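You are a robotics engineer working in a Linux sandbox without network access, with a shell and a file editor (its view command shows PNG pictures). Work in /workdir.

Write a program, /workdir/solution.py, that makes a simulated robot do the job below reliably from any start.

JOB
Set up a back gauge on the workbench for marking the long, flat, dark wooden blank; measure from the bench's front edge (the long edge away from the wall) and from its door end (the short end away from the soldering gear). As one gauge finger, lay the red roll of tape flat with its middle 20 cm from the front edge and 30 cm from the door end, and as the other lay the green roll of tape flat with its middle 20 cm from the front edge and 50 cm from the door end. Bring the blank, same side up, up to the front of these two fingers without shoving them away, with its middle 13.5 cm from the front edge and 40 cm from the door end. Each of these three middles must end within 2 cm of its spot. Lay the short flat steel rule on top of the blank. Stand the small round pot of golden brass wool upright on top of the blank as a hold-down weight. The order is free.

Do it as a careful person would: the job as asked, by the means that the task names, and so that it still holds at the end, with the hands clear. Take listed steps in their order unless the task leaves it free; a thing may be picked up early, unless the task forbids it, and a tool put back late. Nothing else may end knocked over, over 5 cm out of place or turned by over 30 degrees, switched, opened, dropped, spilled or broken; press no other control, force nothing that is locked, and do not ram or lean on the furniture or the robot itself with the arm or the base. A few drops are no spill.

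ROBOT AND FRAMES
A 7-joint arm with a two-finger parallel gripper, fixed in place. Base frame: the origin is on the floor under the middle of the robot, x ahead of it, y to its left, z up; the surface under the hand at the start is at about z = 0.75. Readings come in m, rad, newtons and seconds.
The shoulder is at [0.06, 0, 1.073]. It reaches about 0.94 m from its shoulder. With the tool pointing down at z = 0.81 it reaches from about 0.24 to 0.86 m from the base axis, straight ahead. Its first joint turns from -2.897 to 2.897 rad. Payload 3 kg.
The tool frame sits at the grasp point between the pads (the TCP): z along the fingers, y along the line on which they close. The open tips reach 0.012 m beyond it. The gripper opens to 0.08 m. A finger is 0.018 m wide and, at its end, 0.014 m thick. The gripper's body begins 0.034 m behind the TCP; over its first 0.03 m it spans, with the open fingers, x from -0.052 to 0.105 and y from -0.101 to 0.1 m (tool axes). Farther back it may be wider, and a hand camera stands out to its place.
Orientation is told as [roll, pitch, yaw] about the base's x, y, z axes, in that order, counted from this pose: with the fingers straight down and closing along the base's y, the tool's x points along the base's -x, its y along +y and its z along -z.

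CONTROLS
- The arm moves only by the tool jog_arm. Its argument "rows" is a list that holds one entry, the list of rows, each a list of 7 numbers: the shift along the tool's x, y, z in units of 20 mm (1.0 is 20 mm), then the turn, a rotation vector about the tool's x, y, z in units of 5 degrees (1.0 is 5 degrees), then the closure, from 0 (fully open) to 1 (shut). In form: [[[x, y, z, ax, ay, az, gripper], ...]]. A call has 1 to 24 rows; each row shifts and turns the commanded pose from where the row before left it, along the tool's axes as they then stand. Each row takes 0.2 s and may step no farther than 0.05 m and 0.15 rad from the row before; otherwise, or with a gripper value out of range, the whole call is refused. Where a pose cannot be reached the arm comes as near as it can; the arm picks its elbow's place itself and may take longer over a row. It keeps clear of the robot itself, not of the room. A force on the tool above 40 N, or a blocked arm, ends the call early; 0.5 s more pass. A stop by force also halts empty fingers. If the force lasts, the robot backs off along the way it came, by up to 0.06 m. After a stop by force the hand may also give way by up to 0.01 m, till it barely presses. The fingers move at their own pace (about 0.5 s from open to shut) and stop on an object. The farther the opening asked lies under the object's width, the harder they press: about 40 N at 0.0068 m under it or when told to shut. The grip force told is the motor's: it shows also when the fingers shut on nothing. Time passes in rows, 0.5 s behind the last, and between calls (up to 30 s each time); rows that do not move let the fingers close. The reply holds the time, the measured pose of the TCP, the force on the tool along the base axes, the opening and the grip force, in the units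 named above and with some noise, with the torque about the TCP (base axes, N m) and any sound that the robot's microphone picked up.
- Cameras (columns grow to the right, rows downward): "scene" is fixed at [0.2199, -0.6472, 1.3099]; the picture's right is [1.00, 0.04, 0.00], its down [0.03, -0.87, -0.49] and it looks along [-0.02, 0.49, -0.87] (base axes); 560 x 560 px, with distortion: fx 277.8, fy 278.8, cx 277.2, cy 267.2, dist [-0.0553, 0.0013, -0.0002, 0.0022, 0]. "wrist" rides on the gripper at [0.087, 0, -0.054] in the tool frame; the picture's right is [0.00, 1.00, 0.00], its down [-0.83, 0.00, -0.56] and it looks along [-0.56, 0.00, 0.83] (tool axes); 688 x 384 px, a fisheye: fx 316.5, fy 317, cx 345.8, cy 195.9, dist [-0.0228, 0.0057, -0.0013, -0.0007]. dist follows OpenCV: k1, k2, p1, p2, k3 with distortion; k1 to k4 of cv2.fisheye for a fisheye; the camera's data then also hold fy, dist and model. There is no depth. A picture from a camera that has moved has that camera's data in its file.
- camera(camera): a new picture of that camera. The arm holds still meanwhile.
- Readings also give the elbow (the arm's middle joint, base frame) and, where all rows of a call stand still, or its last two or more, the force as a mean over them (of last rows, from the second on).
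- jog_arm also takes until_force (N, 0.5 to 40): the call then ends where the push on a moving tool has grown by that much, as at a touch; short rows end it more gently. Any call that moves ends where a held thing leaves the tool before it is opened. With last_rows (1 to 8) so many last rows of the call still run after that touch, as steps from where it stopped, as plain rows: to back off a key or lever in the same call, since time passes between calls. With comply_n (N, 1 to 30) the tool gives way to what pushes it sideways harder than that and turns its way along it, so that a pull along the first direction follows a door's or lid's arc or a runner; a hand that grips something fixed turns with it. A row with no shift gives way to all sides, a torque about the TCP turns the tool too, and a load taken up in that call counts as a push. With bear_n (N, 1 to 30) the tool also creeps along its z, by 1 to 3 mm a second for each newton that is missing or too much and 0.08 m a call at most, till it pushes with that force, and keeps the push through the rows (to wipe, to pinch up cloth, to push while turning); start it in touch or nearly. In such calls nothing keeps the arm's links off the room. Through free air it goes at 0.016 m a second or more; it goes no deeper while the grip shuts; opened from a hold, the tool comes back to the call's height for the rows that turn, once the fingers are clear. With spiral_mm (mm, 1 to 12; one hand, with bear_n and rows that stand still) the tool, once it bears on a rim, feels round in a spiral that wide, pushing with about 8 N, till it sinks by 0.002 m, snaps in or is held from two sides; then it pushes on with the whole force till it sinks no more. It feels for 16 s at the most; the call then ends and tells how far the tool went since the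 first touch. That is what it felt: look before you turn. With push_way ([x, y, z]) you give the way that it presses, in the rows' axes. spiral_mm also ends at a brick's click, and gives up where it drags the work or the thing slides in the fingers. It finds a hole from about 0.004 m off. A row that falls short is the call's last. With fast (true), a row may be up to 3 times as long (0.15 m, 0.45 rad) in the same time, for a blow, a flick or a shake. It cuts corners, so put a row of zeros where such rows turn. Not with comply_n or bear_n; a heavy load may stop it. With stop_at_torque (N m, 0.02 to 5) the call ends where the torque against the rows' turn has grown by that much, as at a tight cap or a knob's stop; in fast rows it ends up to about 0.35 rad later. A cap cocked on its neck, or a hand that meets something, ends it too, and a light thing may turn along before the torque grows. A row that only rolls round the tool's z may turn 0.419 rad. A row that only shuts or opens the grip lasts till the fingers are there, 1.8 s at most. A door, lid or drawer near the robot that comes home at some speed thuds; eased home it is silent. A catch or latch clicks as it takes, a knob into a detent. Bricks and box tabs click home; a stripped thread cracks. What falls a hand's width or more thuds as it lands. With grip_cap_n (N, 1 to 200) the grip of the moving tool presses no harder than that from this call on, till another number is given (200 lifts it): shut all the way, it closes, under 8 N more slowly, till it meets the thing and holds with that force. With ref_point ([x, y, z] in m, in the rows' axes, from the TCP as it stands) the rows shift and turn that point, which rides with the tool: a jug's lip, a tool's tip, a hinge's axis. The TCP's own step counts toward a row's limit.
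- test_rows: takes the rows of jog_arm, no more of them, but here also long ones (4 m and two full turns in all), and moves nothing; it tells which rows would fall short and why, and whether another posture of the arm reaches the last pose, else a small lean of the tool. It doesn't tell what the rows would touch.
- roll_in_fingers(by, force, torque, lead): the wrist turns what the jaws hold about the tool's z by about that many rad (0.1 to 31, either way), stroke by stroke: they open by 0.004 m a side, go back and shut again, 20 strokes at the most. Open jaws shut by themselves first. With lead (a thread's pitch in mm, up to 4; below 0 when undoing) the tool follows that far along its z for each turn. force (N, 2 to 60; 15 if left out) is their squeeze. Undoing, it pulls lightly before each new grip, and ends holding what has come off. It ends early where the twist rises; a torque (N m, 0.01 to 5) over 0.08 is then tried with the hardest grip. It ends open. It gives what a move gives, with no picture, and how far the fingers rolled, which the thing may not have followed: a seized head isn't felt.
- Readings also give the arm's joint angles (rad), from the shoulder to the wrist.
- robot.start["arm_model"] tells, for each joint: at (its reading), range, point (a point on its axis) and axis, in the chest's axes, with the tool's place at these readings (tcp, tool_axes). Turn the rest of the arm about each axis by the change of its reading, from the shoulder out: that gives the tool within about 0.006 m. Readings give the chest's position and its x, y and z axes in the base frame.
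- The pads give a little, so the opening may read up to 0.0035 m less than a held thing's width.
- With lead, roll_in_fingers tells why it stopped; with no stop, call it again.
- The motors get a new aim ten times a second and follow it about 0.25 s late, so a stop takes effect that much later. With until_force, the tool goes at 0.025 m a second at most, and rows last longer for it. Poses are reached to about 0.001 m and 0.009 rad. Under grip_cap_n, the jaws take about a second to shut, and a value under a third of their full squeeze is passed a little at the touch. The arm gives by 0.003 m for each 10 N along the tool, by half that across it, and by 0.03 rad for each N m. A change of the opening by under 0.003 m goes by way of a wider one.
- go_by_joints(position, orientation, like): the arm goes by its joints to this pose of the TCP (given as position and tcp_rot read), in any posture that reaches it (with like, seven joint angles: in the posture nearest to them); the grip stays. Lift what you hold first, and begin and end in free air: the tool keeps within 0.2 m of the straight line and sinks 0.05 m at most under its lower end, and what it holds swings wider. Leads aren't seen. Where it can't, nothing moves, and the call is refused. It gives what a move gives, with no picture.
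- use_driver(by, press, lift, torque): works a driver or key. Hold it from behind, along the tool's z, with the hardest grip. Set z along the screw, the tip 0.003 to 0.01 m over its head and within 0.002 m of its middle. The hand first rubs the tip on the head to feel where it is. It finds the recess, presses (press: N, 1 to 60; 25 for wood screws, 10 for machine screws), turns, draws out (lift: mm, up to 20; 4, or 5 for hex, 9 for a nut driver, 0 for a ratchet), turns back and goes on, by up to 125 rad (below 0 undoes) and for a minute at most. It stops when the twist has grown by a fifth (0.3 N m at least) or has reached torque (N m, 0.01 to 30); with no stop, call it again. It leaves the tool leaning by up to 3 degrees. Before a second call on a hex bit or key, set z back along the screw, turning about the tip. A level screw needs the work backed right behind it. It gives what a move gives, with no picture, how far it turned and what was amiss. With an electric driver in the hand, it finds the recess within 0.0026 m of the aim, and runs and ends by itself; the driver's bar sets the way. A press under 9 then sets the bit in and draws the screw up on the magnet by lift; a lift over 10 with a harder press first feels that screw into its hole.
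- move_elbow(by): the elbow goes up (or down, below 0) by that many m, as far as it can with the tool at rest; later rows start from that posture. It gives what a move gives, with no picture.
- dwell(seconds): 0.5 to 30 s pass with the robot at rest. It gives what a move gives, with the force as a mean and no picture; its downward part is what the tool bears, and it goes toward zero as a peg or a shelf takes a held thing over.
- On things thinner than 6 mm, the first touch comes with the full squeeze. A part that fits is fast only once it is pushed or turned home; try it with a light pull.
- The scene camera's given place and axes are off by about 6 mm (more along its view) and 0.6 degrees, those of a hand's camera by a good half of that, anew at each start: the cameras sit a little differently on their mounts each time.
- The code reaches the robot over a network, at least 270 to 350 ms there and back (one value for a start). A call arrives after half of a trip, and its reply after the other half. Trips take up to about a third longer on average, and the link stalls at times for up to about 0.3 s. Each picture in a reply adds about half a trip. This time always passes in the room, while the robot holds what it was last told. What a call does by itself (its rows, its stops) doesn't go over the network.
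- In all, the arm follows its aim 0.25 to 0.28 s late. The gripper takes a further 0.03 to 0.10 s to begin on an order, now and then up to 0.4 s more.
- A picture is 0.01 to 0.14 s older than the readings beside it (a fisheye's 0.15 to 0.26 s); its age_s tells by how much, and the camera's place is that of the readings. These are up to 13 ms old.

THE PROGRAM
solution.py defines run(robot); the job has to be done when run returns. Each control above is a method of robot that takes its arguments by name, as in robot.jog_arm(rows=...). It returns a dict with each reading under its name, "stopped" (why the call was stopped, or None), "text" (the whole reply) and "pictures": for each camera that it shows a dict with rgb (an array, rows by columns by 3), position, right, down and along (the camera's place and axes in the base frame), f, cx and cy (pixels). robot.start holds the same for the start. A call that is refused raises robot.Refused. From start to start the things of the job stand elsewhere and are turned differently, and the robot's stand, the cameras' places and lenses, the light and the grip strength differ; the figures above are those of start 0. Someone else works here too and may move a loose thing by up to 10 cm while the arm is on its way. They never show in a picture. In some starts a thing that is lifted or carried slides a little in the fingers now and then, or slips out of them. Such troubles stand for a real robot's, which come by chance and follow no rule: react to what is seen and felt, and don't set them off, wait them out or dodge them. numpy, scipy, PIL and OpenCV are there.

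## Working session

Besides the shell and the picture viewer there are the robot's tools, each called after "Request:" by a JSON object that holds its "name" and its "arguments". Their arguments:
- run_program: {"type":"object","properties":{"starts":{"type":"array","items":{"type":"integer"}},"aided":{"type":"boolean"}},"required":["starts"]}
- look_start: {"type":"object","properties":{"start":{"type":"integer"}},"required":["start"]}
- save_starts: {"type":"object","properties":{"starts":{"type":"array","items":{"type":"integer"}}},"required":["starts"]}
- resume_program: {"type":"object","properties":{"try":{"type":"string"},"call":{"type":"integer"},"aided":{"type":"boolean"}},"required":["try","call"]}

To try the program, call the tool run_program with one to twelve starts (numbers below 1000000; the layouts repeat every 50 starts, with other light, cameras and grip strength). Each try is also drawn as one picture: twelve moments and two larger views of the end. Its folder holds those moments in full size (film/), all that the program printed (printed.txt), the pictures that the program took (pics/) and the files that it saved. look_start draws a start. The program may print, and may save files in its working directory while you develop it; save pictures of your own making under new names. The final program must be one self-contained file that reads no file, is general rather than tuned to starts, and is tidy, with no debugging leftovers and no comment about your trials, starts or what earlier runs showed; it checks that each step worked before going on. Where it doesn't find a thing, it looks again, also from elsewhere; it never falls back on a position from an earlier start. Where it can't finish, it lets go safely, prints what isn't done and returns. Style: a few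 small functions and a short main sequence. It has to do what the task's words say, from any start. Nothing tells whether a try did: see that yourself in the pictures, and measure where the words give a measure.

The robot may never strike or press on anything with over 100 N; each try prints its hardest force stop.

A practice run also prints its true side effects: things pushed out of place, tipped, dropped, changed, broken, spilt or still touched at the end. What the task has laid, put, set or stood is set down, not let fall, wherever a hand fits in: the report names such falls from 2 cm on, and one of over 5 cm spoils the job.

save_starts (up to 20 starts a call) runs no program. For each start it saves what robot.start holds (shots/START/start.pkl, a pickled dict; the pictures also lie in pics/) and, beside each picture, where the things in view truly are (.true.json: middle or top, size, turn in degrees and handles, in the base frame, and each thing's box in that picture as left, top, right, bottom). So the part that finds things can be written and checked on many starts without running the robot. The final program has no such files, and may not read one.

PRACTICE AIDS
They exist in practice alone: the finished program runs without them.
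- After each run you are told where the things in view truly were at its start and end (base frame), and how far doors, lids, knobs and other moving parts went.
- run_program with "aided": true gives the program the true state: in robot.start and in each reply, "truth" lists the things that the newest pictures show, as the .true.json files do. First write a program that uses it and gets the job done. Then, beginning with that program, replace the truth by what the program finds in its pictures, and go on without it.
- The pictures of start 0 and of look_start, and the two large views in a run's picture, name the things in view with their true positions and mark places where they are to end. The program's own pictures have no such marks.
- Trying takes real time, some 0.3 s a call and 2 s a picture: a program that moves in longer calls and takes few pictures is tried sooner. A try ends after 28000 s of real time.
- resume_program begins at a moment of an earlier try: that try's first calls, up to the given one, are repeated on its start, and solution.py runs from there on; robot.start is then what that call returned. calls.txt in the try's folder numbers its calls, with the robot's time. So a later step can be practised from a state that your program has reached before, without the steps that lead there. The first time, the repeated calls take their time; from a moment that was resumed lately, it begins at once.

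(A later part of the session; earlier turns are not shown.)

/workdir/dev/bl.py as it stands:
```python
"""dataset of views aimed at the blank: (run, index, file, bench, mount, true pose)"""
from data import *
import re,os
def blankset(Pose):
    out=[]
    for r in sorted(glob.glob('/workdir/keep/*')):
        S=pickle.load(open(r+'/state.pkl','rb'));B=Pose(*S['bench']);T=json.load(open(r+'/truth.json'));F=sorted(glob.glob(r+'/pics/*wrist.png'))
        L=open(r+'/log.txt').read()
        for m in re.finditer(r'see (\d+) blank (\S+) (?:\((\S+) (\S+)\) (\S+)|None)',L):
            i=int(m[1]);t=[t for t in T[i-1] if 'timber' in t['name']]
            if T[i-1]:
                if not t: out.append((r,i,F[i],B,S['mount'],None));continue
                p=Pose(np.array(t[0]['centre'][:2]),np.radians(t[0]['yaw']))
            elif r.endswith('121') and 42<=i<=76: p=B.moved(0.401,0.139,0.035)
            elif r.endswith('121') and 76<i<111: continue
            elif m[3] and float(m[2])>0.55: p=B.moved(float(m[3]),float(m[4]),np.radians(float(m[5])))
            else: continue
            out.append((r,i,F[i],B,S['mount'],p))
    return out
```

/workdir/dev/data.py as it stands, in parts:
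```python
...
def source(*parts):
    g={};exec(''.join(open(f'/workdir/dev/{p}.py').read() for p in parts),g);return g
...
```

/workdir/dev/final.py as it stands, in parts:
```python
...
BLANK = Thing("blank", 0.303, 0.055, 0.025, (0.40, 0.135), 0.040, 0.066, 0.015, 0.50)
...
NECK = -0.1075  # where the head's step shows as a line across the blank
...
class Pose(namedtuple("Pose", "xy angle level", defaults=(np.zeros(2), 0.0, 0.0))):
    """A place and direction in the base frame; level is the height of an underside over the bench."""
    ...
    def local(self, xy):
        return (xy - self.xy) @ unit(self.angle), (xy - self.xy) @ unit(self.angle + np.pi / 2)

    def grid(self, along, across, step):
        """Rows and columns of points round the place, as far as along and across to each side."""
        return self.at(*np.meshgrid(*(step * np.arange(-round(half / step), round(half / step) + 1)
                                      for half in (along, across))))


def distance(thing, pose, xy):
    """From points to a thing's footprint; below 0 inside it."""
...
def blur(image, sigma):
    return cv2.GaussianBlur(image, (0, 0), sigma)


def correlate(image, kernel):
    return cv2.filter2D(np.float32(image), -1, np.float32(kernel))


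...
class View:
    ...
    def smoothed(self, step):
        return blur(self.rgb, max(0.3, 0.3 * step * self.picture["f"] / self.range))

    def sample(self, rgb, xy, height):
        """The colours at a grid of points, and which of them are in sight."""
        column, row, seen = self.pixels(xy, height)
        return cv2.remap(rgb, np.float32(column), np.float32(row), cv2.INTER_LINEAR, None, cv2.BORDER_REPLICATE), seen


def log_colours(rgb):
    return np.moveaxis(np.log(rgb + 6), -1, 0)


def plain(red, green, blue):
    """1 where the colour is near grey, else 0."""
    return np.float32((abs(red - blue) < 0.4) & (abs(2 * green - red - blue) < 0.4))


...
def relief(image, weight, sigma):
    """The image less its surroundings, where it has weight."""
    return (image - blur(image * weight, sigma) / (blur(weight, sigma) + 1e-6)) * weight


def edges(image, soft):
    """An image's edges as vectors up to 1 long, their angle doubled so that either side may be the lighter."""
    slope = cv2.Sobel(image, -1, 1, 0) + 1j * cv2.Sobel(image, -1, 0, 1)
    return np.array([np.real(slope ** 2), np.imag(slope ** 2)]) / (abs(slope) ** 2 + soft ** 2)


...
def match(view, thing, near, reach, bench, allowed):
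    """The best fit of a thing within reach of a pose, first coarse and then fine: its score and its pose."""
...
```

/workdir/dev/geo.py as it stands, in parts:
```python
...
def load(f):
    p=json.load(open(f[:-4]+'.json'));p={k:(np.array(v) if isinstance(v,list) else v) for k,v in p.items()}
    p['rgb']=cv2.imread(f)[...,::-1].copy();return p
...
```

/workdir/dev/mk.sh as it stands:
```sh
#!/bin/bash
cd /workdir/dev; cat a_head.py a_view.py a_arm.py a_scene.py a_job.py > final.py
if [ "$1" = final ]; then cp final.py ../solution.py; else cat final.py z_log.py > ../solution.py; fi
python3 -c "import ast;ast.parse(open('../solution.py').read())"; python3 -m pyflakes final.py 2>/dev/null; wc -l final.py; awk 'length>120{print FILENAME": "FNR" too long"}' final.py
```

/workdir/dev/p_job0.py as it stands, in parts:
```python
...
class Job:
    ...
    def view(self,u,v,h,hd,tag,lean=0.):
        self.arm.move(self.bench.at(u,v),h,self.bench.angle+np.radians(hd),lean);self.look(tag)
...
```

Request:
{"name": "run_program", "arguments": {"starts": [131,132,133,134,135,136,137,138,139]}}

```text
start 131: the program ran to its end; ended at 312 s after 157 calls; force stops 1, the hardest at 40 N; side effects: none; picture: runs/045_start131/film.png
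truly, at the start (base frame, m): insulating tape middle [0.283, 0.594, 0.759], turned -45.0 degrees; workbench front top [0.17, 0.424, 0.75], turned -45.0 degrees; insulating tape middle [0.194, 0.64, 0.759], turned -31.0 degrees; dark timber offcut middle [0.276, 0.217, 0.765], turned -45.0 degrees; steel rule middle [0.361, 0.545, 0.751], turned -45.0 degrees; brass wool tip cleaner middle [0.347, 0.544, 0.764], turned 33.0 degrees; soldering iron middle [0.688, 0.256, 0.789], turned 45.0 degrees; large cross screwdriver middle [0.494, 0.46, 0.795], turned -133.0 degrees; player top cover middle [0.571, 0.472, 0.765], turned -50.0 degrees; player front panel middle [0.495, 0.526, 0.789], turned 40.0 degrees; iron stand middle [0.696, 0.264, 0.779], turned -45.0 degrees; white vape middle [0.627, 0.483, 0.791], turned -31.0 degrees; cleaning dish middle [0.694, 0.366, 0.76], turned -45.0 degrees; solder reel middle [0.717, 0.182, 0.761], turned 45.0 degrees; oval cap middle [0.61, 0.543, 0.792], turned -67.0 degrees; red lead plug middle [0.484, 0.614, 0.789], turned -68.0 degrees
truly, at the end (base frame, m): insulating tape middle [0.065, 0.632, 0.759], turned -45.0 degrees; workbench front top [0.17, 0.424, 0.75], turned -45.0 degrees; insulating tape middle [0.204, 0.493, 0.759], turned -31.0 degrees; dark timber offcut middle [0.094, 0.517, 0.765], turned -43.0 degrees; steel rule middle [0.083, 0.526, 0.776], turned 137.0 degrees; brass wool tip cleaner middle [0.16, 0.453, 0.788], turned 35.0 degrees; desoldering pump middle [0.211, 0.812, 0.759], turned 10.0 degrees; pump release button middle [0.229, 0.816, 0.771], slid to -0.0 (shut 0.0, open 0.002); pump plunger middle [0.252, 0.82, 0.763], slid to 0.034 (shut 0.0, open 0.036); tweezers leg middle [0.357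, 0.724, 0.755], turned to -0.0 degrees (shut 0.0, open 4.0); steel tweezers middle [0.35, 0.715, 0.751], turned -128.0 degrees; blown fuse middle [0.331, 0.783, 0.756], turned 31.0 degrees; switcher chip middle [0.353, 0.804, 0.756], turned 31.0 degrees; red test probe middle [0.418, 0.707, 0.755], turned -110.0 degrees
truly, parts that move: tweezers leg turns from 0 (shut) to 4 (open) degrees: -0 at the start, -0 to -0 on the way, -0 at the end; meter dial turns from 0 (shut) to 180 (open) degrees: 90 at the start, 90 to 90 on the way, 90 at the end; pump plunger slides from 0 (shut) to 36 (open) mm: 34 at the start, 34 to 34 on the way, 34 at the end; pump release button slides from 0 (shut) to 2 (open) mm: -0 at the start, -0 to -0 on the way, -0 at the end; narrow ribbon cable turns from -12 (shut) to 80 (open) degrees: 2 at the start, 2 to 2 on the way, 2 at the end; wide ribbon cable turns from -12 (shut) to 80 (open) degrees: -0 at the start, -0 to -0 on the way, -0 at the end; volume shaft turns from 0 (shut) to 270 (open) degrees: 0 at the start, 0 to 0 on the way, 0 at the end
end t=312 pics=43 cpu=22  front0.35/0.17 f0.47 f0.44 f0.43 f0.40 f0.31 red gre bla pot rul

start 132: the program ran to its end; ended at 365 s after 195 calls; force stops 0; side effects: none; picture: runs/045_start132/film.png
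truly, at the start (base frame, m): insulating tape middle [0.325, 0.58, 0.759], turned -61.0 degrees; workbench front top [0.205, 0.389, 0.75], turned -45.0 degrees; insulating tape middle [0.247, 0.629, 0.759], turned -45.0 degrees; dark timber offcut middle [0.147, 0.302, 0.765], turned -45.0 degrees; steel rule middle [0.396, 0.509, 0.751], turned -45.0 degrees; brass wool tip cleaner middle [0.391, 0.5, 0.764], turned 36.0 degrees
truly, at the end (base frame, m): insulating tape middle [0.097, 0.598, 0.759], turned -61.0 degrees; workbench front top [0.205, 0.389, 0.75], turned -45.0 degrees; insulating tape middle [0.236, 0.459, 0.759], turned -45.0 degrees; dark timber offcut middle [0.128, 0.482, 0.765], turned -43.0 degrees; steel rule middle [0.116, 0.492, 0.776], turned -43.0 degrees; brass wool tip cleaner middle [0.196, 0.418, 0.788], turned 53.0 degrees; desoldering pump middle [0.246, 0.777, 0.759], turned 10.0 degrees; pump release button middle [0.264, 0.78, 0.771], slid to -0.0 (shut 0.0, open 0.002); pump plunger middle [0.287, 0.784, 0.763], slid to 0.034 (shut 0.0, open 0.036); tweezers leg middle [0.392, 0.689, 0.755], turned to -0.0 degrees (shut 0.0, open 4.0); steel tweezers middle [0.385, 0.68, 0.751], turned -128.0 degrees; blown fuse middle [0.366, 0.748, 0.756], turned 31.0 degrees; switcher chip middle [0.388, 0.769, 0.756], turned 31.0 degrees; red test probe middle [0.453, 0.672, 0.755], turned -110.0 degrees
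truly, parts that move: meter dial turns from 0 (shut) to 180 (open) degrees: 90 at the start, 90 to 90 on the way, 90 at the end; tweezers leg turns from 0 (shut) to 4 (open) degrees: -0 at the start, -0 to -0 on the way, -0 at the end; pump release button slides from 0 (shut) to 2 (open) mm: -0 at the start, -0 to -0 on the way, -0 at the end; pump plunger slides from 0 (shut) to 36 (open) mm: 34 at the start, 34 to 34 on the way, 34 at the end; narrow ribbon cable turns from -12 (shut) to 80 (open) degrees: 2 at the start, 2 to 2 on the way, 2 at the end
end t=365 pics=51 cpu=30  front0.43/0.17 f0.33 f0.32 f0.33 f0.31 f0.23 red gre bla pot rul LOST rul:NOPICK rul

start 133: the program ran to its end; ended at 297 s after 157 calls; force stops 0; side effects: none; picture: runs/045_start133/film.png
truly, at the start (base frame, m): insulating tape middle [0.227, 0.624, 0.759], turned -177.0 degrees; workbench front top [0.134, 0.46, 0.75], turned -45.0 degrees; insulating tape middle [0.176, 0.7, 0.759], turned -45.0 degrees; dark timber offcut middle [0.19, 0.288, 0.765], turned -45.0 degrees; steel rule middle [0.325, 0.58, 0.751], turned -45.0 degrees; brass wool tip cleaner middle [0.309, 0.582, 0.764], turned 175.0 degrees
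truly, at the end (base frame, m): insulating tape middle [0.027, 0.667, 0.759], turned -177.0 degrees; workbench front top [0.134, 0.46, 0.75], turned -45.0 degrees; insulating tape middle [0.17, 0.524, 0.759], turned -45.0 degrees; dark timber offcut middle [0.056, 0.551, 0.765], turned -43.0 degrees; steel rule middle [0.044, 0.562, 0.776], turned 137.0 degrees; brass wool tip cleaner middle [0.124, 0.487, 0.788], turned 177.0 degrees; desoldering pump middle [0.175, 0.848, 0.759], turned 10.0 degrees; pump release button middle [0.194, 0.851, 0.771], slid to -0.0 (shut 0.0, open 0.002); pump plunger middle [0.216, 0.855, 0.763], slid to 0.034 (shut 0.0, open 0.036); tweezers leg middle [0.321, 0.76, 0.755], turned to -0.0 degrees (shut 0.0, open 4.0); steel tweezers middle [0.314, 0.751, 0.751], turned -128.0 degrees; blown fuse middle [0.296, 0.819, 0.756], turned 31.0 degrees; switcher chip middle [0.317, 0.84, 0.756], turned 31.0 degrees
truly, parts that move: meter dial turns from 0 (shut) to 180 (open) degrees: 90 at the start, 90 to 90 on the way, 90 at the end; tweezers leg turns from 0 (shut) to 4 (open) degrees: -0 at the start, -0 to -0 on the way, -0 at the end; station power switch turns from -12 (shut) to 12 (open) degrees: -12 at the start, -12 to -12 on the way, -12 at the end; pump plunger slides from 0 (shut) to 36 (open) mm: 34 at the start, 34 to 34 on the way, 34 at the end; pump release button slides from 0 (shut) to 2 (open) mm: -0 at the start, -0 to -0 on the way, -0 at the end; narrow ribbon cable turns from -12 (shut) to 80 (open) degrees: 2 at the start, 2 to 2 on the way, 2 at the end; wide ribbon cable turns from -12 (shut) to 80 (open) degrees: -0 at the start, -0 to -0 on the way, -0 at the end
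end t=297 pics=43 cpu=21  front0.33/0.15 f0.45 f0.41 f0.41 f0.38 f0.31 red gre bla pot rul

start 134: the program ran to its end; ended at 326 s after 176 calls; force stops 0; side effects: none; picture: runs/045_start134/film.png
truly, at the start (base frame, m): insulating tape middle [0.283, 0.665, 0.759], turned -45.0 degrees; workbench front top [0.17, 0.495, 0.75], turned -45.0 degrees; insulating tape middle [0.198, 0.716, 0.759], turned -51.0 degrees; dark timber offcut middle [0.177, 0.35, 0.765], turned -45.0 degrees; steel rule middle [0.36, 0.615, 0.751], turned -45.0 degrees; brass wool tip cleaner middle [0.331, 0.547, 0.763], turned 60.0 degrees; player front panel middle [0.494, 0.597, 0.789], turned 40.0 degrees; large cross screwdriver middle [0.493, 0.531, 0.795], turned -133.0 degrees; red lead plug middle [0.484, 0.685, 0.789], turned -68.0 degrees; black lead plug middle [0.477, 0.702, 0.789], turned -68.0 degrees; player top cover middle [0.57, 0.543, 0.765], turned -50.0 degrees; tweezers leg middle [0.357, 0.795, 0.755], turned to -0.0 degrees (shut 0.0, open 4.0); steel tweezers middle [0.35, 0.786, 0.751], turned -128.0 degrees
truly, at the end (base frame, m): insulating tape middle [0.062, 0.703, 0.759], turned -45.0 degrees; workbench front top [0.17, 0.495, 0.75], turned -45.0 degrees; insulating tape middle [0.2, 0.568, 0.759], turned -45.0 degrees; dark timber offcut middle [0.093, 0.586, 0.765], turned -43.0 degrees; steel rule middle [0.082, 0.593, 0.776], turned 137.0 degrees; brass wool tip cleaner middle [0.161, 0.524, 0.788], turned 62.0 degrees; desoldering pump middle [0.21, 0.883, 0.759], turned 10.0 degrees; pump release button middle [0.229, 0.886, 0.771], slid to -0.0 (shut 0.0, open 0.002); pump plunger middle [0.252,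 0.89, 0.763], slid to 0.034 (shut 0.0, open 0.036); tweezers leg middle [0.357, 0.795, 0.755], turned to -0.0 degrees (shut 0.0, open 4.0); steel tweezers middle [0.35, 0.786, 0.751], turned -128.0 degrees; blown fuse middle [0.331, 0.854, 0.756], turned 31.0 degrees; switcher chip middle [0.352, 0.875, 0.756], turned 31.0 degrees
truly, parts that move: tweezers leg turns from 0 (shut) to 4 (open) degrees: -0 at the start, -0 to -0 on the way, -0 at the end; station power switch turns from -12 (shut) to 12 (open) degrees: -12 at the start, -12 to -12 on the way, -12 at the end; temperature dial turns from -125 (shut) to 125 (open) degrees: -125 at the start, -125 to -125 on the way, -125 at the end; meter dial turns from 0 (shut) to 180 (open) degrees: 90 at the start, 90 to 90 on the way, 90 at the end; pump release button slides from 0 (shut) to 2 (open) mm: -0 at the start, -0 to -0 on the way, -0 at the end; pump plunger slides from 0 (shut) to 36 (open) mm: 34 at the start, 34 to 34 on the way, 34 at the end; narrow ribbon cable turns from -12 (shut) to 80 (open) degrees: 2 at the start, 2 to 2 on the way, 2 at the end; wide ribbon cable turns from -12 (shut) to 80 (open) degrees: -0 at the start, -0 to -0 on the way, -0 at the end
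end t=326 pics=47 cpu=24  front0.57/0.19 f0.38 f0.39 f0.40 f0.41 f0.31 red gre bla pot LOST pot rul

start 135: the program ran to its end; ended at 413 s after 218 calls; force stops 0; side effects: none; picture: runs/045_start135/film.png
truly, at the start (base frame, m): insulating tape middle [0.264, 0.665, 0.759], turned -127.0 degrees; workbench front top [0.17, 0.495, 0.75], turned -45.0 degrees; insulating tape middle [0.212, 0.735, 0.759], turned -45.0 degrees; dark timber offcut middle [0.519, 0.221, 0.765], turned -45.0 degrees; steel rule middle [0.361, 0.615, 0.751], turned -45.0 degrees; brass wool tip cleaner middle [0.367, 0.592, 0.764], turned -58.0 degrees; soldering iron middle [0.688, 0.327, 0.789], turned 45.0 degrees; solder reel middle [0.717, 0.253, 0.761], turned 45.0 degrees; iron stand middle [0.696, 0.335, 0.779], turned -45.0 degrees
truly, at the end (base frame, m): insulating tape middle [0.062, 0.703, 0.759], turned -127.0 degrees; workbench front top [0.17, 0.495, 0.75], turned -45.0 degrees; insulating tape middle [0.204, 0.563, 0.759], turned -45.0 degrees; dark timber offcut middle [0.094, 0.589, 0.765], turned -43.0 degrees; steel rule middle [0.08, 0.598, 0.776], turned -43.0 degrees; brass wool tip cleaner middle [0.161, 0.527, 0.788], turned -42.0 degrees; desoldering pump middle [0.211, 0.883, 0.759], turned 10.0 degrees; pump release button middle [0.229, 0.886, 0.771], slid to -0.0 (shut 0.0, open 0.002); pump plunger middle [0.252, 0.89, 0.763], slid to 0.034 (shut 0.0, open 0.036); tweezers leg middle [0.357, 0.795, 0.755], turned to -0.0 degrees (shut 0.0, open 4.0); steel tweezers middle [0.35, 0.786, 0.751], turned -128.0 degrees; blown fuse middle [0.331, 0.854, 0.756], turned 31.0 degrees; switcher chip middle [0.353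, 0.875, 0.756], turned 31.0 degrees; red test probe middle [0.418, 0.778, 0.755], turned -110.0 degrees
truly, parts that move: meter dial turns from 0 (shut) to 180 (open) degrees: 90 at the start, 90 to 90 on the way, 90 at the end; station power switch turns from -12 (shut) to 12 (open) degrees: -12 at the start, -12 to -12 on the way, -12 at the end; temperature dial turns from -125 (shut) to 125 (open) degrees: -125 at the start, -125 to -125 on the way, -125 at the end; tweezers leg turns from 0 (shut) to 4 (open) degrees: -0 at the start, -0 to -0 on the way, -0 at the end; pump plunger slides from 0 (shut) to 36 (open) mm: 34 at the start, 34 to 34 on the way, 34 at the end; pump release button slides from 0 (shut) to 2 (open) mm: -0 at the start, -0 to -0 on the way, -0 at the end; narrow ribbon cable turns from -12 (shut) to 80 (open) degrees: 2 at the start, 2 to 2 on the way, 2 at the end; wide ribbon cable turns from -12 (shut) to 80 (open) degrees: -0 at the start, -0 to -0 on the way, -0 at the end
end t=412 pics=55 cpu=35  front0.42/0.19 f0.47 f0.43 f0.43 f0.39 f0.32 red gre bla pot rul LOST rul LOST rul LOST rul

start 136: the program ran to its end; ended at 441 s after 222 calls; force stops 0; side effects: none; picture: runs/045_start136/film.png
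truly, at the start (base frame, m): insulating tape middle [0.304, 0.693, 0.759], turned -129.0 degrees; workbench front top [0.205, 0.53, 0.75], turned -45.0 degrees; insulating tape middle [0.243, 0.757, 0.759], turned 140.0 degrees; dark timber offcut middle [0.527, 0.208, 0.765], turned -45.0 degrees; steel rule middle [0.406, 0.684, 0.751], turned 140.0 degrees; brass wool tip cleaner middle [0.417, 0.629, 0.764], turned 38.0 degrees
truly, at the end (base frame, m): insulating tape middle [0.098, 0.74, 0.759], turned -130.0 degrees; workbench front top [0.205, 0.53, 0.75], turned -45.0 degrees; insulating tape middle [0.24, 0.601, 0.759], turned 141.0 degrees; dark timber offcut middle [0.127, 0.623, 0.765], turned -43.0 degrees; steel rule middle [0.115, 0.631, 0.776], turned 137.0 degrees; brass wool tip cleaner middle [0.191, 0.56, 0.788], turned 48.0 degrees; desoldering pump middle [0.246, 0.918, 0.759], turned 10.0 degrees; pump release button middle [0.264, 0.922, 0.771], slid to -0.0 (shut 0.0, open 0.002); pump plunger middle [0.287, 0.926, 0.763], slid to 0.034 (shut 0.0, open 0.036); tweezers leg middle [0.392, 0.83, 0.755], turned to -0.0 degrees (shut 0.0, open 4.0); steel tweezers middle [0.385, 0.822, 0.751], turned -128.0 degrees; blown fuse middle [0.366, 0.89, 0.756], turned 31.0 degrees; switcher chip middle [0.388, 0.911, 0.756], turned 31.0 degrees
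truly, parts that move: temperature dial turns from -125 (shut) to 125 (open) degrees: -125 at the start, -125 to -125 on the way, -125 at the end; tweezers leg turns from 0 (shut) to 4 (open) degrees: -0 at the start, -0 to -0 on the way, -0 at the end; meter dial turns from 0 (shut) to 180 (open) degrees: 90 at the start, 90 to 90 on the way, 90 at the end; pump plunger slides from 0 (shut) to 36 (open) mm: 34 at the start, 34 to 34 on the way, 34 at the end; pump release button slides from 0 (shut) to 2 (open) mm: -0 at the start, -0 to -0 on the way, -0 at the end; narrow ribbon cable turns from -12 (shut) to 80 (open) degrees: 2 at the start, 2 to 2 on the way, 2 at the end; wide ribbon cable turns from -12 (shut) to 80 (open) degrees: -0 at the start, -0 to -0 on the way, -0 at the end
end t=440 pics=59 cpu=39  front0.58/0.16 f0.49 f0.46 f0.46 f0.46 f0.35 red gre bla moved:pot pot rul:NOPICK drag rul LOST rul

start 137: the program ran to its end; ended at 326 s after 179 calls; force stops 0; side effects: none; picture: runs/045_start137/film.png
truly, at the start (base frame, m): insulating tape middle [0.283, 0.665, 0.759], turned -45.0 degrees; workbench front top [0.17, 0.495, 0.75], turned -45.0 degrees; insulating tape middle [0.181, 0.724, 0.759], turned 133.0 degrees; dark timber offcut middle [0.311, 0.269, 0.765], turned -45.0 degrees; steel rule middle [0.36, 0.615, 0.751], turned -45.0 degrees; brass wool tip cleaner middle [0.355, 0.603, 0.764], turned 84.0 degrees; soldering iron middle [0.688, 0.327, 0.789], turned 45.0 degrees; solder reel middle [0.717, 0.253, 0.761], turned 45.0 degrees; iron stand middle [0.696, 0.335, 0.779], turned -45.0 degrees; iron cord middle [0.786, 0.19, 0.755]; cleaning dish middle [0.694, 0.437, 0.76], turned -45.0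 degrees; player top cover middle [0.57, 0.543, 0.765], turned -50.0 degrees; white vape middle [0.626, 0.554, 0.791], turned -31.0 degrees; large cross screwdriver middle [0.493, 0.531, 0.795], turned -133.0 degrees; double a battery middle [0.803, 0.454, 0.761], turned -45.0 degrees; player front panel middle [0.494, 0.597, 0.789], turned 40.0 degrees
truly, at the end (base frame, m): insulating tape middle [0.063, 0.703, 0.759], turned -45.0 degrees; workbench front top [0.17, 0.495, 0.75], turned -45.0 degrees; insulating tape middle [0.202, 0.563, 0.759], turned 123.0 degrees; dark timber offcut middle [0.092, 0.588, 0.765], turned -43.0 degrees; steel rule middle [0.078, 0.599, 0.776], turned 137.0 degrees; brass wool tip cleaner middle [0.16, 0.527, 0.788], turned 101.0 degrees; desoldering pump middle [0.21, 0.883, 0.759], turned 10.0 degrees; pump release button middle [0.229, 0.886, 0.771], slid to -0.0 (shut 0.0, open 0.002); pump plunger middle [0.252, 0.89, 0.763], slid to 0.034 (shut 0.0, open 0.036); tweezers leg middle [0.357, 0.795, 0.755], turned to -0.0 degrees (shut 0.0, open 4.0); steel tweezers middle [0.35, 0.786, 0.751], turned -128.0 degrees; blown fuse middle [0.331, 0.854, 0.756], turned 31.0 degrees; switcher chip middle [0.352, 0.875, 0.756], turned 31.0 degrees
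truly, parts that move: tweezers leg turns from 0 (shut) to 4 (open) degrees: -0 at the start, -0 to -0 on the way, -0 at the end; meter dial turns from 0 (shut) to 180 (open) degrees: 90 at the start, 90 to 90 on the way, 90 at the end; pump plunger slides from 0 (shut) to 36 (open) mm: 34 at the start, 34 to 34 on the way, 34 at the end; pump release button slides from 0 (shut) to 2 (open) mm: -0 at the start, -0 to -0 on the way, -0 at the end; narrow ribbon cable turns from -12 (shut) to 80 (open) degrees: 2 at the start, 2 to 2 on the way, 2 at the end; wide ribbon cable turns from -12 (shut) to 80 (open) degrees: -0 at the start, -0 to -0 on the way, -0 at the end
end t=325 pics=48 cpu=24  front0.63/0.16 f0.53 f0.50 f0.51 f0.47 f0.33 red gre LOST gre bla pot rul

start 138: the program ran to its end; ended at 297 s after 160 calls; force stops 0; side effects: none; picture: runs/045_start138/film.png
truly, at the start (base frame, m): insulating tape middle [0.318, 0.629, 0.759], turned -45.0 degrees; workbench front top [0.205, 0.46, 0.75], turned -45.0 degrees; insulating tape middle [0.262, 0.701, 0.759], turned 164.0 degrees; dark timber offcut middle [0.433, 0.161, 0.765], turned -45.0 degrees; steel rule middle [0.396, 0.58, 0.751], turned -45.0 degrees; brass wool tip cleaner middle [0.402, 0.589, 0.764], turned -80.0 degrees; soldering iron middle [0.723, 0.292, 0.789], turned 45.0 degrees; solder reel middle [0.752, 0.218, 0.761], turned 45.0 degrees
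truly, at the end (base frame, m): insulating tape middle [0.098, 0.67, 0.759], turned -45.0 degrees; workbench front top [0.205, 0.46, 0.75], turned -45.0 degrees; insulating tape middle [0.24, 0.529, 0.759], turned 165.0 degrees; dark timber offcut middle [0.128, 0.555, 0.765], turned -43.0 degrees; steel rule middle [0.115, 0.565, 0.776], turned 137.0 degrees; brass wool tip cleaner middle [0.195, 0.491, 0.788], turned -78.0 degrees; desoldering pump middle [0.246, 0.848, 0.759], turned 10.0 degrees; pump release button middle [0.265, 0.851, 0.771], slid to -0.0 (shut 0.0, open 0.002); pump plunger middle [0.287, 0.855, 0.763], slid to 0.034 (shut 0.0, open 0.036); tweezers leg middle [0.392, 0.759, 0.755], turned to -0.0 degrees (shut 0.0, open 4.0); steel tweezers middle [0.385, 0.751, 0.751], turned -128.0 degrees; blown fuse middle [0.367, 0.819, 0.756], turned 31.0 degrees; switcher chip middle [0.388, 0.84, 0.756], turned 31.0 degrees; red test probe middle [0.454, 0.743, 0.755], turned -110.0 degrees
truly, parts that move: tweezers leg turns from 0 (shut) to 4 (open) degrees: -0 at the start, -0 to -0 on the way, -0 at the end; pump plunger slides from 0 (shut) to 36 (open) mm: 34 at the start, 34 to 34 on the way, 34 at the end; pump release button slides from 0 (shut) to 2 (open) mm: -0 at the start, -0 to -0 on the way, -0 at the end; meter dial turns from 0 (shut) to 180 (open) degrees: 90 at the start, 90 to 90 on the way, 90 at the end; narrow ribbon cable turns from -12 (shut) to 80 (open) degrees: 2 at the start, 2 to 2 on the way, 2 at the end; wide ribbon cable turns from -12 (shut) to 80 (open) degrees: -0 at the start, -0 to -0 on the way, -0 at the end
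end t=296 pics=44 cpu=22  front0.62/0.20 f0.55 f0.51 f0.52 f0.52 f0.36 red gre bla pot rul

start 139: the program ran to its end; ended at 314 s after 169 calls; force stops 0; side effects: none; picture: runs/045_start139/film.png
truly, at the start (base frame, m): insulating tape middle [0.389, 0.629, 0.759], turned -45.0 degrees; workbench front top [0.276, 0.46, 0.75], turned -45.0 degrees; insulating tape middle [0.318, 0.7, 0.759], turned -45.0 degrees; dark timber offcut middle [0.587, 0.225, 0.765], turned -45.0 degrees; steel rule middle [0.467, 0.58, 0.751], turned -45.0 degrees; brass wool tip cleaner middle [0.488, 0.516, 0.764], turned -45.0 degrees; soldering iron middle [0.794, 0.292, 0.789], turned 45.0 degrees
truly, at the end (base frame, m): insulating tape middle [0.169, 0.669, 0.759], turned -44.0 degrees; workbench front top [0.276, 0.46, 0.75], turned -45.0 degrees; insulating tape middle [0.31, 0.527, 0.759], turned -45.0 degrees; dark timber offcut middle [0.199, 0.552, 0.765], turned -43.0 degrees; steel rule middle [0.186, 0.562, 0.776], turned 137.0 degrees; brass wool tip cleaner middle [0.266, 0.487, 0.788], turned -42.0 degrees; desoldering pump middle [0.317, 0.848, 0.759], turned 10.0 degrees; pump release button middle [0.335, 0.851, 0.771], slid to -0.0 (shut 0.0, open 0.002); pump plunger middle [0.358, 0.855, 0.763], slid to 0.034 (shut 0.0, open 0.036); tweezers leg middle [0.463, 0.759, 0.755], turned to -0.0 degrees (shut 0.0, open 4.0); steel tweezers middle [0.456, 0.751, 0.751], turned -128.0 degrees; blown fuse middle [0.437, 0.819, 0.756], turned 31.0 degrees; switcher chip middle [0.459, 0.84, 0.756], turned 31.0 degrees; red test probe middle [0.524, 0.743, 0.755], turned -110.0 degrees
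truly, parts that move: tweezers leg turns from 0 (shut) to 4 (open) degrees: -0 at the start, -0 to -0 on the way, -0 at the end; pump release button slides from 0 (shut) to 2 (open) mm: -0 at the start, -0 to -0 on the way, -0 at the end; pump plunger slides from 0 (shut) to 36 (open) mm: 34 at the start, 34 to 34 on the way, 34 at the end; narrow ribbon cable turns from -12 (shut) to 80 (open) degrees: 2 at the start, 2 to 2 on the way, 2 at the end; meter dial turns from 0 (shut) to 180 (open) degrees: 90 at the start, 90 to 90 on the way, 90 at the end; select button slides from 0 (shut) to 2 (open) mm: -0 at the start, -0 to -0 on the way, -0 at the end; wide ribbon cable turns from -12 (shut) to 80 (open) degrees: -0 at the start, -0 to -0 on the way, -0 at the end
end t=313 pics=47 cpu=23  front0.56/0.22 f0.54 f0.52 f0.52 f0.53 f0.36 moved:red red gre bla pot rul
```

```bash
cd /workdir/runs; cp -r 045_start131 045_start132 045_start136 ../keep/; grep -n -B4 -A4 'passed its limit' 045_start131/log.txt | cut -c1-150; grep -n -i 'limit\|40 N' 045_start131/calls.txt | cut -c1-300; head -5 045_start131/calls.txt | cut -c1-200; for r in 132 136; do echo == $r; sed -n '/PICK pot/,$p' 045_start$r/log.txt | grep -E 'PICK|CARRY|DRAG|see [0-9]+ rule|short' | cut -c1-130; done
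```

```text
100-PICK rule True (0.573 0.350) hd -0 h 0.0130 gap 0.0169 t=258
101- via (0.410 0.260)
102-CARRY rule True (0.387 0.137) goal (0.387 0.138) hd -178 h 0.0496 gap 0.0169 None t=271
103-   short stopped in row 8: the force on the tool changed by as much as was aske [] h 0.0382
104:   short stopped in row 1: the force on the tool passed its limit at 40 N (the  [] h 0.0383
105-  see 37 red tape 0.85/0.14 (0.301 0.200) 0 0.000 
106-  see 37 green tape 0.72/0.11 (0.498 0.202) 0 0.000 
107-  see 37 pot 0.13/-0.00/0.72 (0.493 0.137) 2 0.025 
108-  see 37 blank 0.62 (0.402 0.138) 2 0.000 
1 6.0 s go_by_joints
2 6.4 s camera
3 8.7 s go_by_joints
4 9.0 s camera
5 11.2 s go_by_joints
== 132
PICK pot True (0.573 0.341) hd 0 h 0.0202 gap 0.0551 t=195
CARRY pot True (0.492 0.143) goal (0.492 0.142) hd 17 h 0.0569 gap 0.0551 None t=206
   short stopped in row 8: the force on the tool changed by as much as was aske [] h 0.0448
  see 34 rule 0.85/0.30/0.22/0.44 (0.573 0.354) -0 0.000 
  see 35 rule 0.91 (0.573 0.353) -0 0.000 
  see 36 rule 0.90 (0.573 0.354) -0 0.000 
   short stopped in row 18: the force on the tool changed by as much as was ask [] h 0.0134
PICK rule True (0.573 0.353) hd -0 h 0.0129 gap 0.0172 t=250
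   short stopped in row 10: the held thing left the tool; the commanded pose is [] h 0.0398
CARRY rule False (0.523 0.328) goal (0.387 0.138) hd -178 h 0.0398 gap 0.0132 stopped in row 10: the held thing left the tool; the
  see 38 rule 0.87/0.28 (0.546 0.342) 20 0.000 
  see 39 rule 0.91/0.26 (0.545 0.342) 20 0.000 
  see 40 rule 0.92/0.19 (0.545 0.342) 20 0.000 
   short stopped in row 17: the force on the tool changed by as much as was ask [] h 0.0131
PICK rule False (0.546 0.343) hd 20 h 0.0128 gap 0.0131 t=285
  see 42 rule 0.64/0.26 (0.482 0.330) 21 0.000 
  see 43 rule 0.82/0.21 (0.482 0.329) 21 0.000 
  see 44 rule 0.67/0.25 (0.481 0.330) 20 0.000 
   short stopped in row 19: the force on the tool changed by as much as was ask [] h 0.0135
PICK rule True (0.481 0.329) hd -160 h 0.0130 gap 0.0171 t=321
CARRY rule True (0.387 0.138) goal (0.388 0.138) hd -178 h 0.0496 gap 0.0167 None t=326
   short stopped in row 8: the force on the tool changed by as much as was aske [] h 0.0383
  see 46 rule 0.50/0.35/0.13/0.80 (0.388 0.139) 2 0.025 
  see 51 rule 0.53/0.34/0.13/0.81 (0.388 0.139) 2 0.025 
== 136
PICK pot True (0.533 0.323) hd 135 h 0.0195 gap 0.0555 t=223
CARRY pot True (0.491 0.138) goal (0.491 0.138) hd 136 h 0.0570 gap 0.0549 None t=233
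   short stopped in row 8: the force on the tool changed by as much as was aske [] h 0.0447
  see 39 rule 0.85/0.29/0.29/0.44 (0.543 0.376) 6 0.000 
  see 40 rule 0.91 (0.543 0.375) 6 0.000 
  see 41 rule 0.92 (0.543 0.375) 5 0.000 
   short stopped in row 18: the force on the tool changed by as much as was ask [] h 0.0158
PICK rule False (0.544 0.375) hd 5 h 0.0153 gap 0.0129 t=278
  see 43 rule 0.92 (0.543 0.375) 6 0.000 
  see 44 rule 0.92 (0.543 0.375) 5 0.000 
   short stopped in row 18: the force on the tool changed by as much as was ask [] h 0.0145
DRAG (0.543 0.375) (0.510 0.340)
  see 46 rule 0.81/0.22 (0.519 0.353) 6 0.000 
  see 47 rule 0.92/0.27 (0.518 0.353) 6 0.000 
  see 48 rule 0.93/0.27 (0.519 0.353) 6 0.000 
   short stopped in row 19: the force on the tool changed by as much as was ask [] h 0.0133
PICK rule True (0.518 0.353) hd -174 h 0.0129 gap 0.0169 t=358
   short stopped in row 14: the held thing left the tool; the commanded pose is [] h 0.0454
CARRY rule False (0.398 0.186) goal (0.386 0.136) hd -179 h 0.0454 gap 0.0129 stopped in row 14: the held thing left the tool; the
  see 50 rule 0.87/0.37/0.16/0.47 (0.429 0.259) 2 0.000 
  see 51 rule 0.82/0.18/0.28/0.44 (0.429 0.259) 2 0.000 
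  see 52 rule 0.84/0.10/0.22/0.38 (0.429 0.259) 2 0.000 
   short stopped in row 17: the force on the tool changed by as much as was ask [] h 0.0133
PICK rule True (0.429 0.259) hd -178 h 0.0129 gap 0.0172 t=397
CARRY rule True (0.386 0.136) goal (0.386 0.136) hd -178 h 0.0495 gap 0.0172 None t=402
   short stopped in row 8: the force on the tool changed by as much as was aske [] h 0.0382
  see 54 rule 0.52/0.32/0.14/0.90 (0.388 0.136) 1 0.025 
  see 59 rule 0.51/0.34/0.16/0.90 (0.388 0.136) 1 0.025 
```

```bash
cd /workdir/dev; ./mk.sh final; sed -n '1,50p;195,256p' final.py; grep -n '#' final.py | grep -v -- '-----' | cut -c1-130 | sed -n '12,60p'
```

```text
878 final.py
"""Sets up a back gauge on the workbench: two rolls of tape, the blank, and a pot and a rule on top.

All is found with the wrist camera. The bench's frame starts at the corner of front edge and door
end (the left end for someone facing the wall) and runs along the front edge, then toward the wall.
"""
from collections import Counter, namedtuple
from itertools import chain, product

import cv2
import numpy as np
from scipy.optimize import least_squares
from scipy.spatial.transform import Rotation

BENCH_Z = 0.75
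SHOULDER = np.array([0.06, 0.0])
NEAR, FAR = 0.33, 0.77  # the easy reach from the shoulder with the fingers straight down
WRIST = np.radians([-114, 200])  # its easy range
SWEEP = 1.85  # the hand's bearing to either side that keeps the arm off the camera's post
UNWINDING = [(2.6, -0.3, 0.55, 2.3), (2.6, -0.9, 0, 1.4), (0, -0.9, 0, 1.4), (0, -0.3, 0, 2.3)]  # joints 1 to 4
TOOL_DOWN = Rotation.from_euler("y", np.pi)
OPEN = 0.08
TIP, PALM = 0.012, 0.034  # from the TCP down to the finger tips, and up to the gripper's body
LOW, TRAVEL, HIGH = 0.075, 0.12, 0.22  # heights over the bench: last look, empty hand, wide look
LIFT = 0.012  # a thing is carried this high over what it has to pass
FAINT = 0.75  # this share of a sure match is worth a closer look, or confirms what is expected
MAX_TRIES = 10  # for each thing
MOUNT_PLAY = np.array([0.003, 0.003, 0.005, 0.006, 0.006, 0.006])  # how far the camera's place and axes may be off

# spot: from the door end and from the front edge, or for a load, from the blank's middle;
# hold: the width between the pads; opening: the jaws on the way down; grip: the TCP over the thing's
# underside; sure: the least match that counts as seen.
Thing = namedtuple("Thing", "name length width height spot hold opening grip sure", defaults=[None] * 4)
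RED = Thing("red tape", 0.062, 0.062, 0.019, (0.30, 0.20), 0.062, OPEN, 0.016, 0.55)
GREEN = Thing("green tape", 0.062, 0.062, 0.019, (0.50, 0.20), 0.062, OPEN, 0.016, 0.55)
BLANK = Thing("blank", 0.303, 0.055, 0.025, (0.40, 0.135), 0.040, 0.066, 0.015, 0.50)
POT = Thing("pot", 0.056, 0.056, 0.026, (0.09, 0.0), 0.056, OPEN, 0.020, 0.62)
RULE = Thing("rule", 0.100, 0.018, 0.001, (-0.015, 0.0), 0.018, 0.036, 0.013, 0.62)
GEAR = Thing("soldering gear", 0.6, 0.5, 0.05, (0.945, 0.505))  # a zone to keep clear of
TAPES, LOADS = (RED, GREEN), (POT, RULE)
THINGS = (*TAPES, BLANK, *LOADS)
# What is not round, as bars (middle, length, width): the blank has a wider head at one end.
BARS = {BLANK: [(0.0, BLANK.length, BLANK.hold), (-0.1285, 0.046, BLANK.width)],
        RULE: [(0.0, RULE.length, RULE.width)], GEAR: [(0.0, GEAR.length, GEAR.width)]}
NECK = -0.1075  # where the head's step shows as a line across the blank


class Trouble(Exception):
    """The job cannot go on."""



def relief(image, weight, sigma):
    """The image less its surroundings, where it has weight."""
    return (image - blur(image * weight, sigma) / (blur(weight, sigma) + 1e-6)) * weight


def edges(image, soft):
    """An image's edges as vectors up to 1 long, their angle doubled so that either side may be the lighter."""
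    slope = cv2.Sobel(image, -1, 1, 0) + 1j * cv2.Sobel(image, -1, 0, 1)
    return np.array([np.real(slope ** 2), np.imag(slope ** 2)]) / (abs(slope) ** 2 + soft ** 2)


def match_long(view, thing, near, reach, step, turns, bench):
    """How well a long thing's shade and outline fit at each point round a pose, turn by turn."""
    bevel, sigma = (0.002, thing.hold / step) if thing is BLANK else (0.0, 0.3 * thing.hold / step)
    margin = 0.35 * thing.hold
    half = thing.length / 2 + margin
    points, offsets = near.grid(reach + half, reach + half, step), Pose().grid(half, half, step)
    rgb, seen = view.sample(view.smoothed(step), points, near.level + thing.height - bevel)
    red, green, blue = log_colours(blur(rgb, max(0.5, 0.04 * thing.hold / step)))
    weight = cv2.erode(plain(red, green, blue) * (seen & (bench.local(points)[1] > 0)), None)
    if thing is BLANK:  # browner than the bench, glare or not
        shades = [(red - blue + 0.14 * green) / 0.04]
    else:  # bluer than what it lies on or, in a glare, only lighter
        shades = [(blue + 6 * (blue - red)) / 0.2, green / 0.15]
    shades, lines = [np.tanh(relief(shade, weight, sigma)) for shade in shades], edges(green, 60 * step) * weight
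    for turn in turns:
        outside = distance(thing, Pose(angle=turn), offsets)
        window = np.float32(outside < margin)
        shape = np.float32(np.clip(0.5 - (outside + bevel) / step, 0, 1))
        groove = np.clip(abs(Pose(angle=turn).local(offsets)[0] - NECK) / 0.004, 0, 1)
        outline = edges(blur(shape * groove, max(0.3, 0.03 * thing.hold / step)), 400 * step)
        sharp = sum(map(correlate, lines, outline)) / np.hypot(*outline).sum()
        shape = np.tanh(2 * relief(shape, np.ones_like(shape), sigma))
        shape = window * (shape - np.average(shape, weights=window))
        for shade in shades:
            spread = (correlate(shade ** 2, window) + 0.05 * window.sum()) * np.sum(shape ** 2)
            yield (correlate(shade, shape) / np.sqrt(spread) + sharp) / 2, points, near.angle + turn


def match(view, thing, near, reach, bench, allowed):
    """The best fit of a thing within reach of a pose, first coarse and then fine: its score and its pose."""
    def best(near, reach, step, turns):
        fits = (match_long(view, thing, near, reach, step, np.radians(turns), bench) if thing in BARS
                else match_round(view, thing, near, reach, step))
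        first = next(fits)
        free = (apart(first[1], near.xy) < reach) & allowed(first[1])
        score, points, angle = max(chain([first], fits), key=lambda fit: np.max(fit[0] * free))
        score, xy = peak(score * free, points, 0.97)
        return score, Pose(xy, angle, near.level)

    step, span = (0.004, 180) if thing is BLANK else (0.002, 88)
    score, pose = best(near, reach, step, np.arange(-span, span + 1, 4))
    if score > 0.35:
        pose = best(pose, 0.01, step / 3, np.arange(-3, 3.1, 0.5))[1]
    return score, pose


def match_edge(views, line, along, across, step, light=0.0):
    """The best bench edge beside a line with the bench on its left: its contrast, up to 1, and itself.

    The floor is more olive than the bench, and no darker unless the bench glares; light is how much that counts."""
30:# hold: the width between the pads; opening: the jaws on the way down; grip: the TCP over the thing's
31:# underside; sure: the least match that counts as seen.
38:GEAR = Thing("soldering gear", 0.6, 0.5, 0.05, (0.945, 0.505))  # a zone to keep clear of
41:# What is not round, as bars (middle, length, width): the blank has a wider head at one end.
44:NECK = -0.1075  # where the head's step shows as a line across the blank
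125:        self.rgb = rgb * np.median(middle[:, 1:2] / middle, axis=0)  # the bench is grey
141:        free = (row < 260) | ((abs(across) < 80) & (row < 345))  # the open fingers hide the rest
191:    else:  # the rim of the core is the tape's sharpest mark
216:    if thing is BLANK:  # browner than the bench, glare or not
218:    else:  # bluer than what it lies on or, in a glare, only lighter
563:        if thing is BLANK:  # from the side, to have both ends in sight
566:        return self.bench.angle + np.pi * (missed / 2 if by_gear else 1 - missed / 2)  # the gear might hide it
612:    # The blank keeps its direction, and is slewed so that head and bar both come close up to a finger.
630:    if rise > PALM - 0.005:  # it stands as high as the gripper's body and the camera
653:        if thing is BLANK:  # best at its centre of mass
765:    touched = arm.feel_down(grip.level + TIP - 0.003)  # beside a narrow support they meet nothing
854:        if wanted not in pending or wanted in LOADS and BLANK in pending:  # what had to make way waits
```

```bash
cd /workdir/dev; cp a_view.py c_view.py; python3 - <<'EOF'
s=open('a_view.py').read()
old=s[s.index('def match_long('):s.index('def match(view')]
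new='''def stencils(thing, turn, step, bevel, sigma):
    """What a long thing looks like at a turn: its outline, its shade, and the window in which that counts."""
    pose, margin = Pose(angle=turn), 0.35 * thing.hold
    offsets = Pose().grid(thing.length / 2 + margin, thing.length / 2 + margin, step)
    outside = distance(thing, pose, offsets)
    top, window = np.float32(np.clip(0.5 - (outside + bevel) / step, 0, 1)), np.float32(outside < margin)
    groove = np.clip(abs(pose.local(offsets)[0] - NECK) / 0.004, 0, 1)
    outline = edges(blur(top * groove, max(0.3, 0.03 * thing.hold / step)), 400 * step)
    shape = np.tanh(2 * relief(top, np.ones_like(top), sigma))
    return outline / np.hypot(*outline).sum(), window * (shape - np.average(shape, weights=window)), window


def match_long(view, thing, near, reach, step, turns, bench):
    """How well a long thing's outline and shade fit at each point round a pose, turn by turn."""
    bevel, sigma = (0.002, thing.hold / step) if thing is BLANK else (0.0, 0.3 * thing.hold / step)
    half = reach + thing.length / 2 + 0.35 * thing.hold
    points = near.grid(half, half, step)
    rgb, seen = view.sample(view.smoothed(step), points, near.level + thing.height - bevel)
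    red, green, blue = log_colours(blur(rgb, max(0.5, 0.04 * thing.hold / step)))
    weight = cv2.erode(plain(red, green, blue) * (seen & (bench.local(points)[1] > 0)), None)
    if thing is BLANK:  # browner than the bench, glare or not
        shades = [(red - blue + 0.14 * green) / 0.04]
    else:  # bluer than what it lies on or, in a glare, only lighter
        shades = [(blue + 6 * (blue - red)) / 0.2, green / 0.15]
    shades, lines = [np.tanh(relief(shade, weight, sigma)) for shade in shades], edges(green, 60 * step) * weight
    for turn in turns:
        outline, shape, window = stencils(thing, turn, step, bevel, sigma)
        sharp = sum(map(correlate, lines, outline))
        for shade in shades:
            spread = (correlate(shade ** 2, window) + 0.05 * window.sum()) * np.sum(shape ** 2)
            yield (sharp + correlate(shade, shape) / np.sqrt(spread)) / 2, points, near.angle + turn


'''
open('a_view.py','w').write(s.replace(old,new))
EOF
cat > t32.py <<'EOF'
from bl import *
a=source('a_head','a_view');c=source('a_head','c_view')
D=[d for d in blankset(a['Pose']) if d[5]][5::40]
for r,i,f,B,m,p in D:
    o=[]
    for g in (a,c):
        for n,l in (('BLANK',0.0),('RULE',0.025)):
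            s,q=g['match'](g['View'](load(f),m),g[n],g['Pose'](p.xy,p.angle,l),0.13,B,lambda xy:True);o.append([s,*q.xy,q.angle])
    o=np.array(o);print(r[-12:],i,o[:2,0],abs(o[:2]-o[2:]).max())
EOF
python3 t32.py; ./mk.sh final; cmp final.py ../solution.py; grep -n -i -E 'open\(|import os|pickle|json|truth|print' ../solution.py
```

```text
040_start111 35 [0.782 0.456] 4.781035134460154e-08
041_start114 50 [0.647 0.691] 5.558852402831604e-07
041_start115 93 [0.527 0.719] 3.7257507745636076e-08
042_start121 115 [0.616 0.729] 3.376332990967512e-08
043_start124 31 [0.727 0.468] 1.7599184731764694e-07
043_start128 29 [0.826 0.477] 1.4363794553773346e-07
044_start112 53 [0.762 0.772] 4.687167240446932e-08
045_start131 20 [0.844 0.475] 5.039139622242672e-08
883 final.py
85:    """From points to a thing's footprint; below 0 inside it."""
94:    """The gap between two things' footprints; the first may be given at many places at once."""
881:        print(f"Stopped: {trouble}. Not done:", ", ".join(thing.name for thing in THINGS if thing not in done))
```

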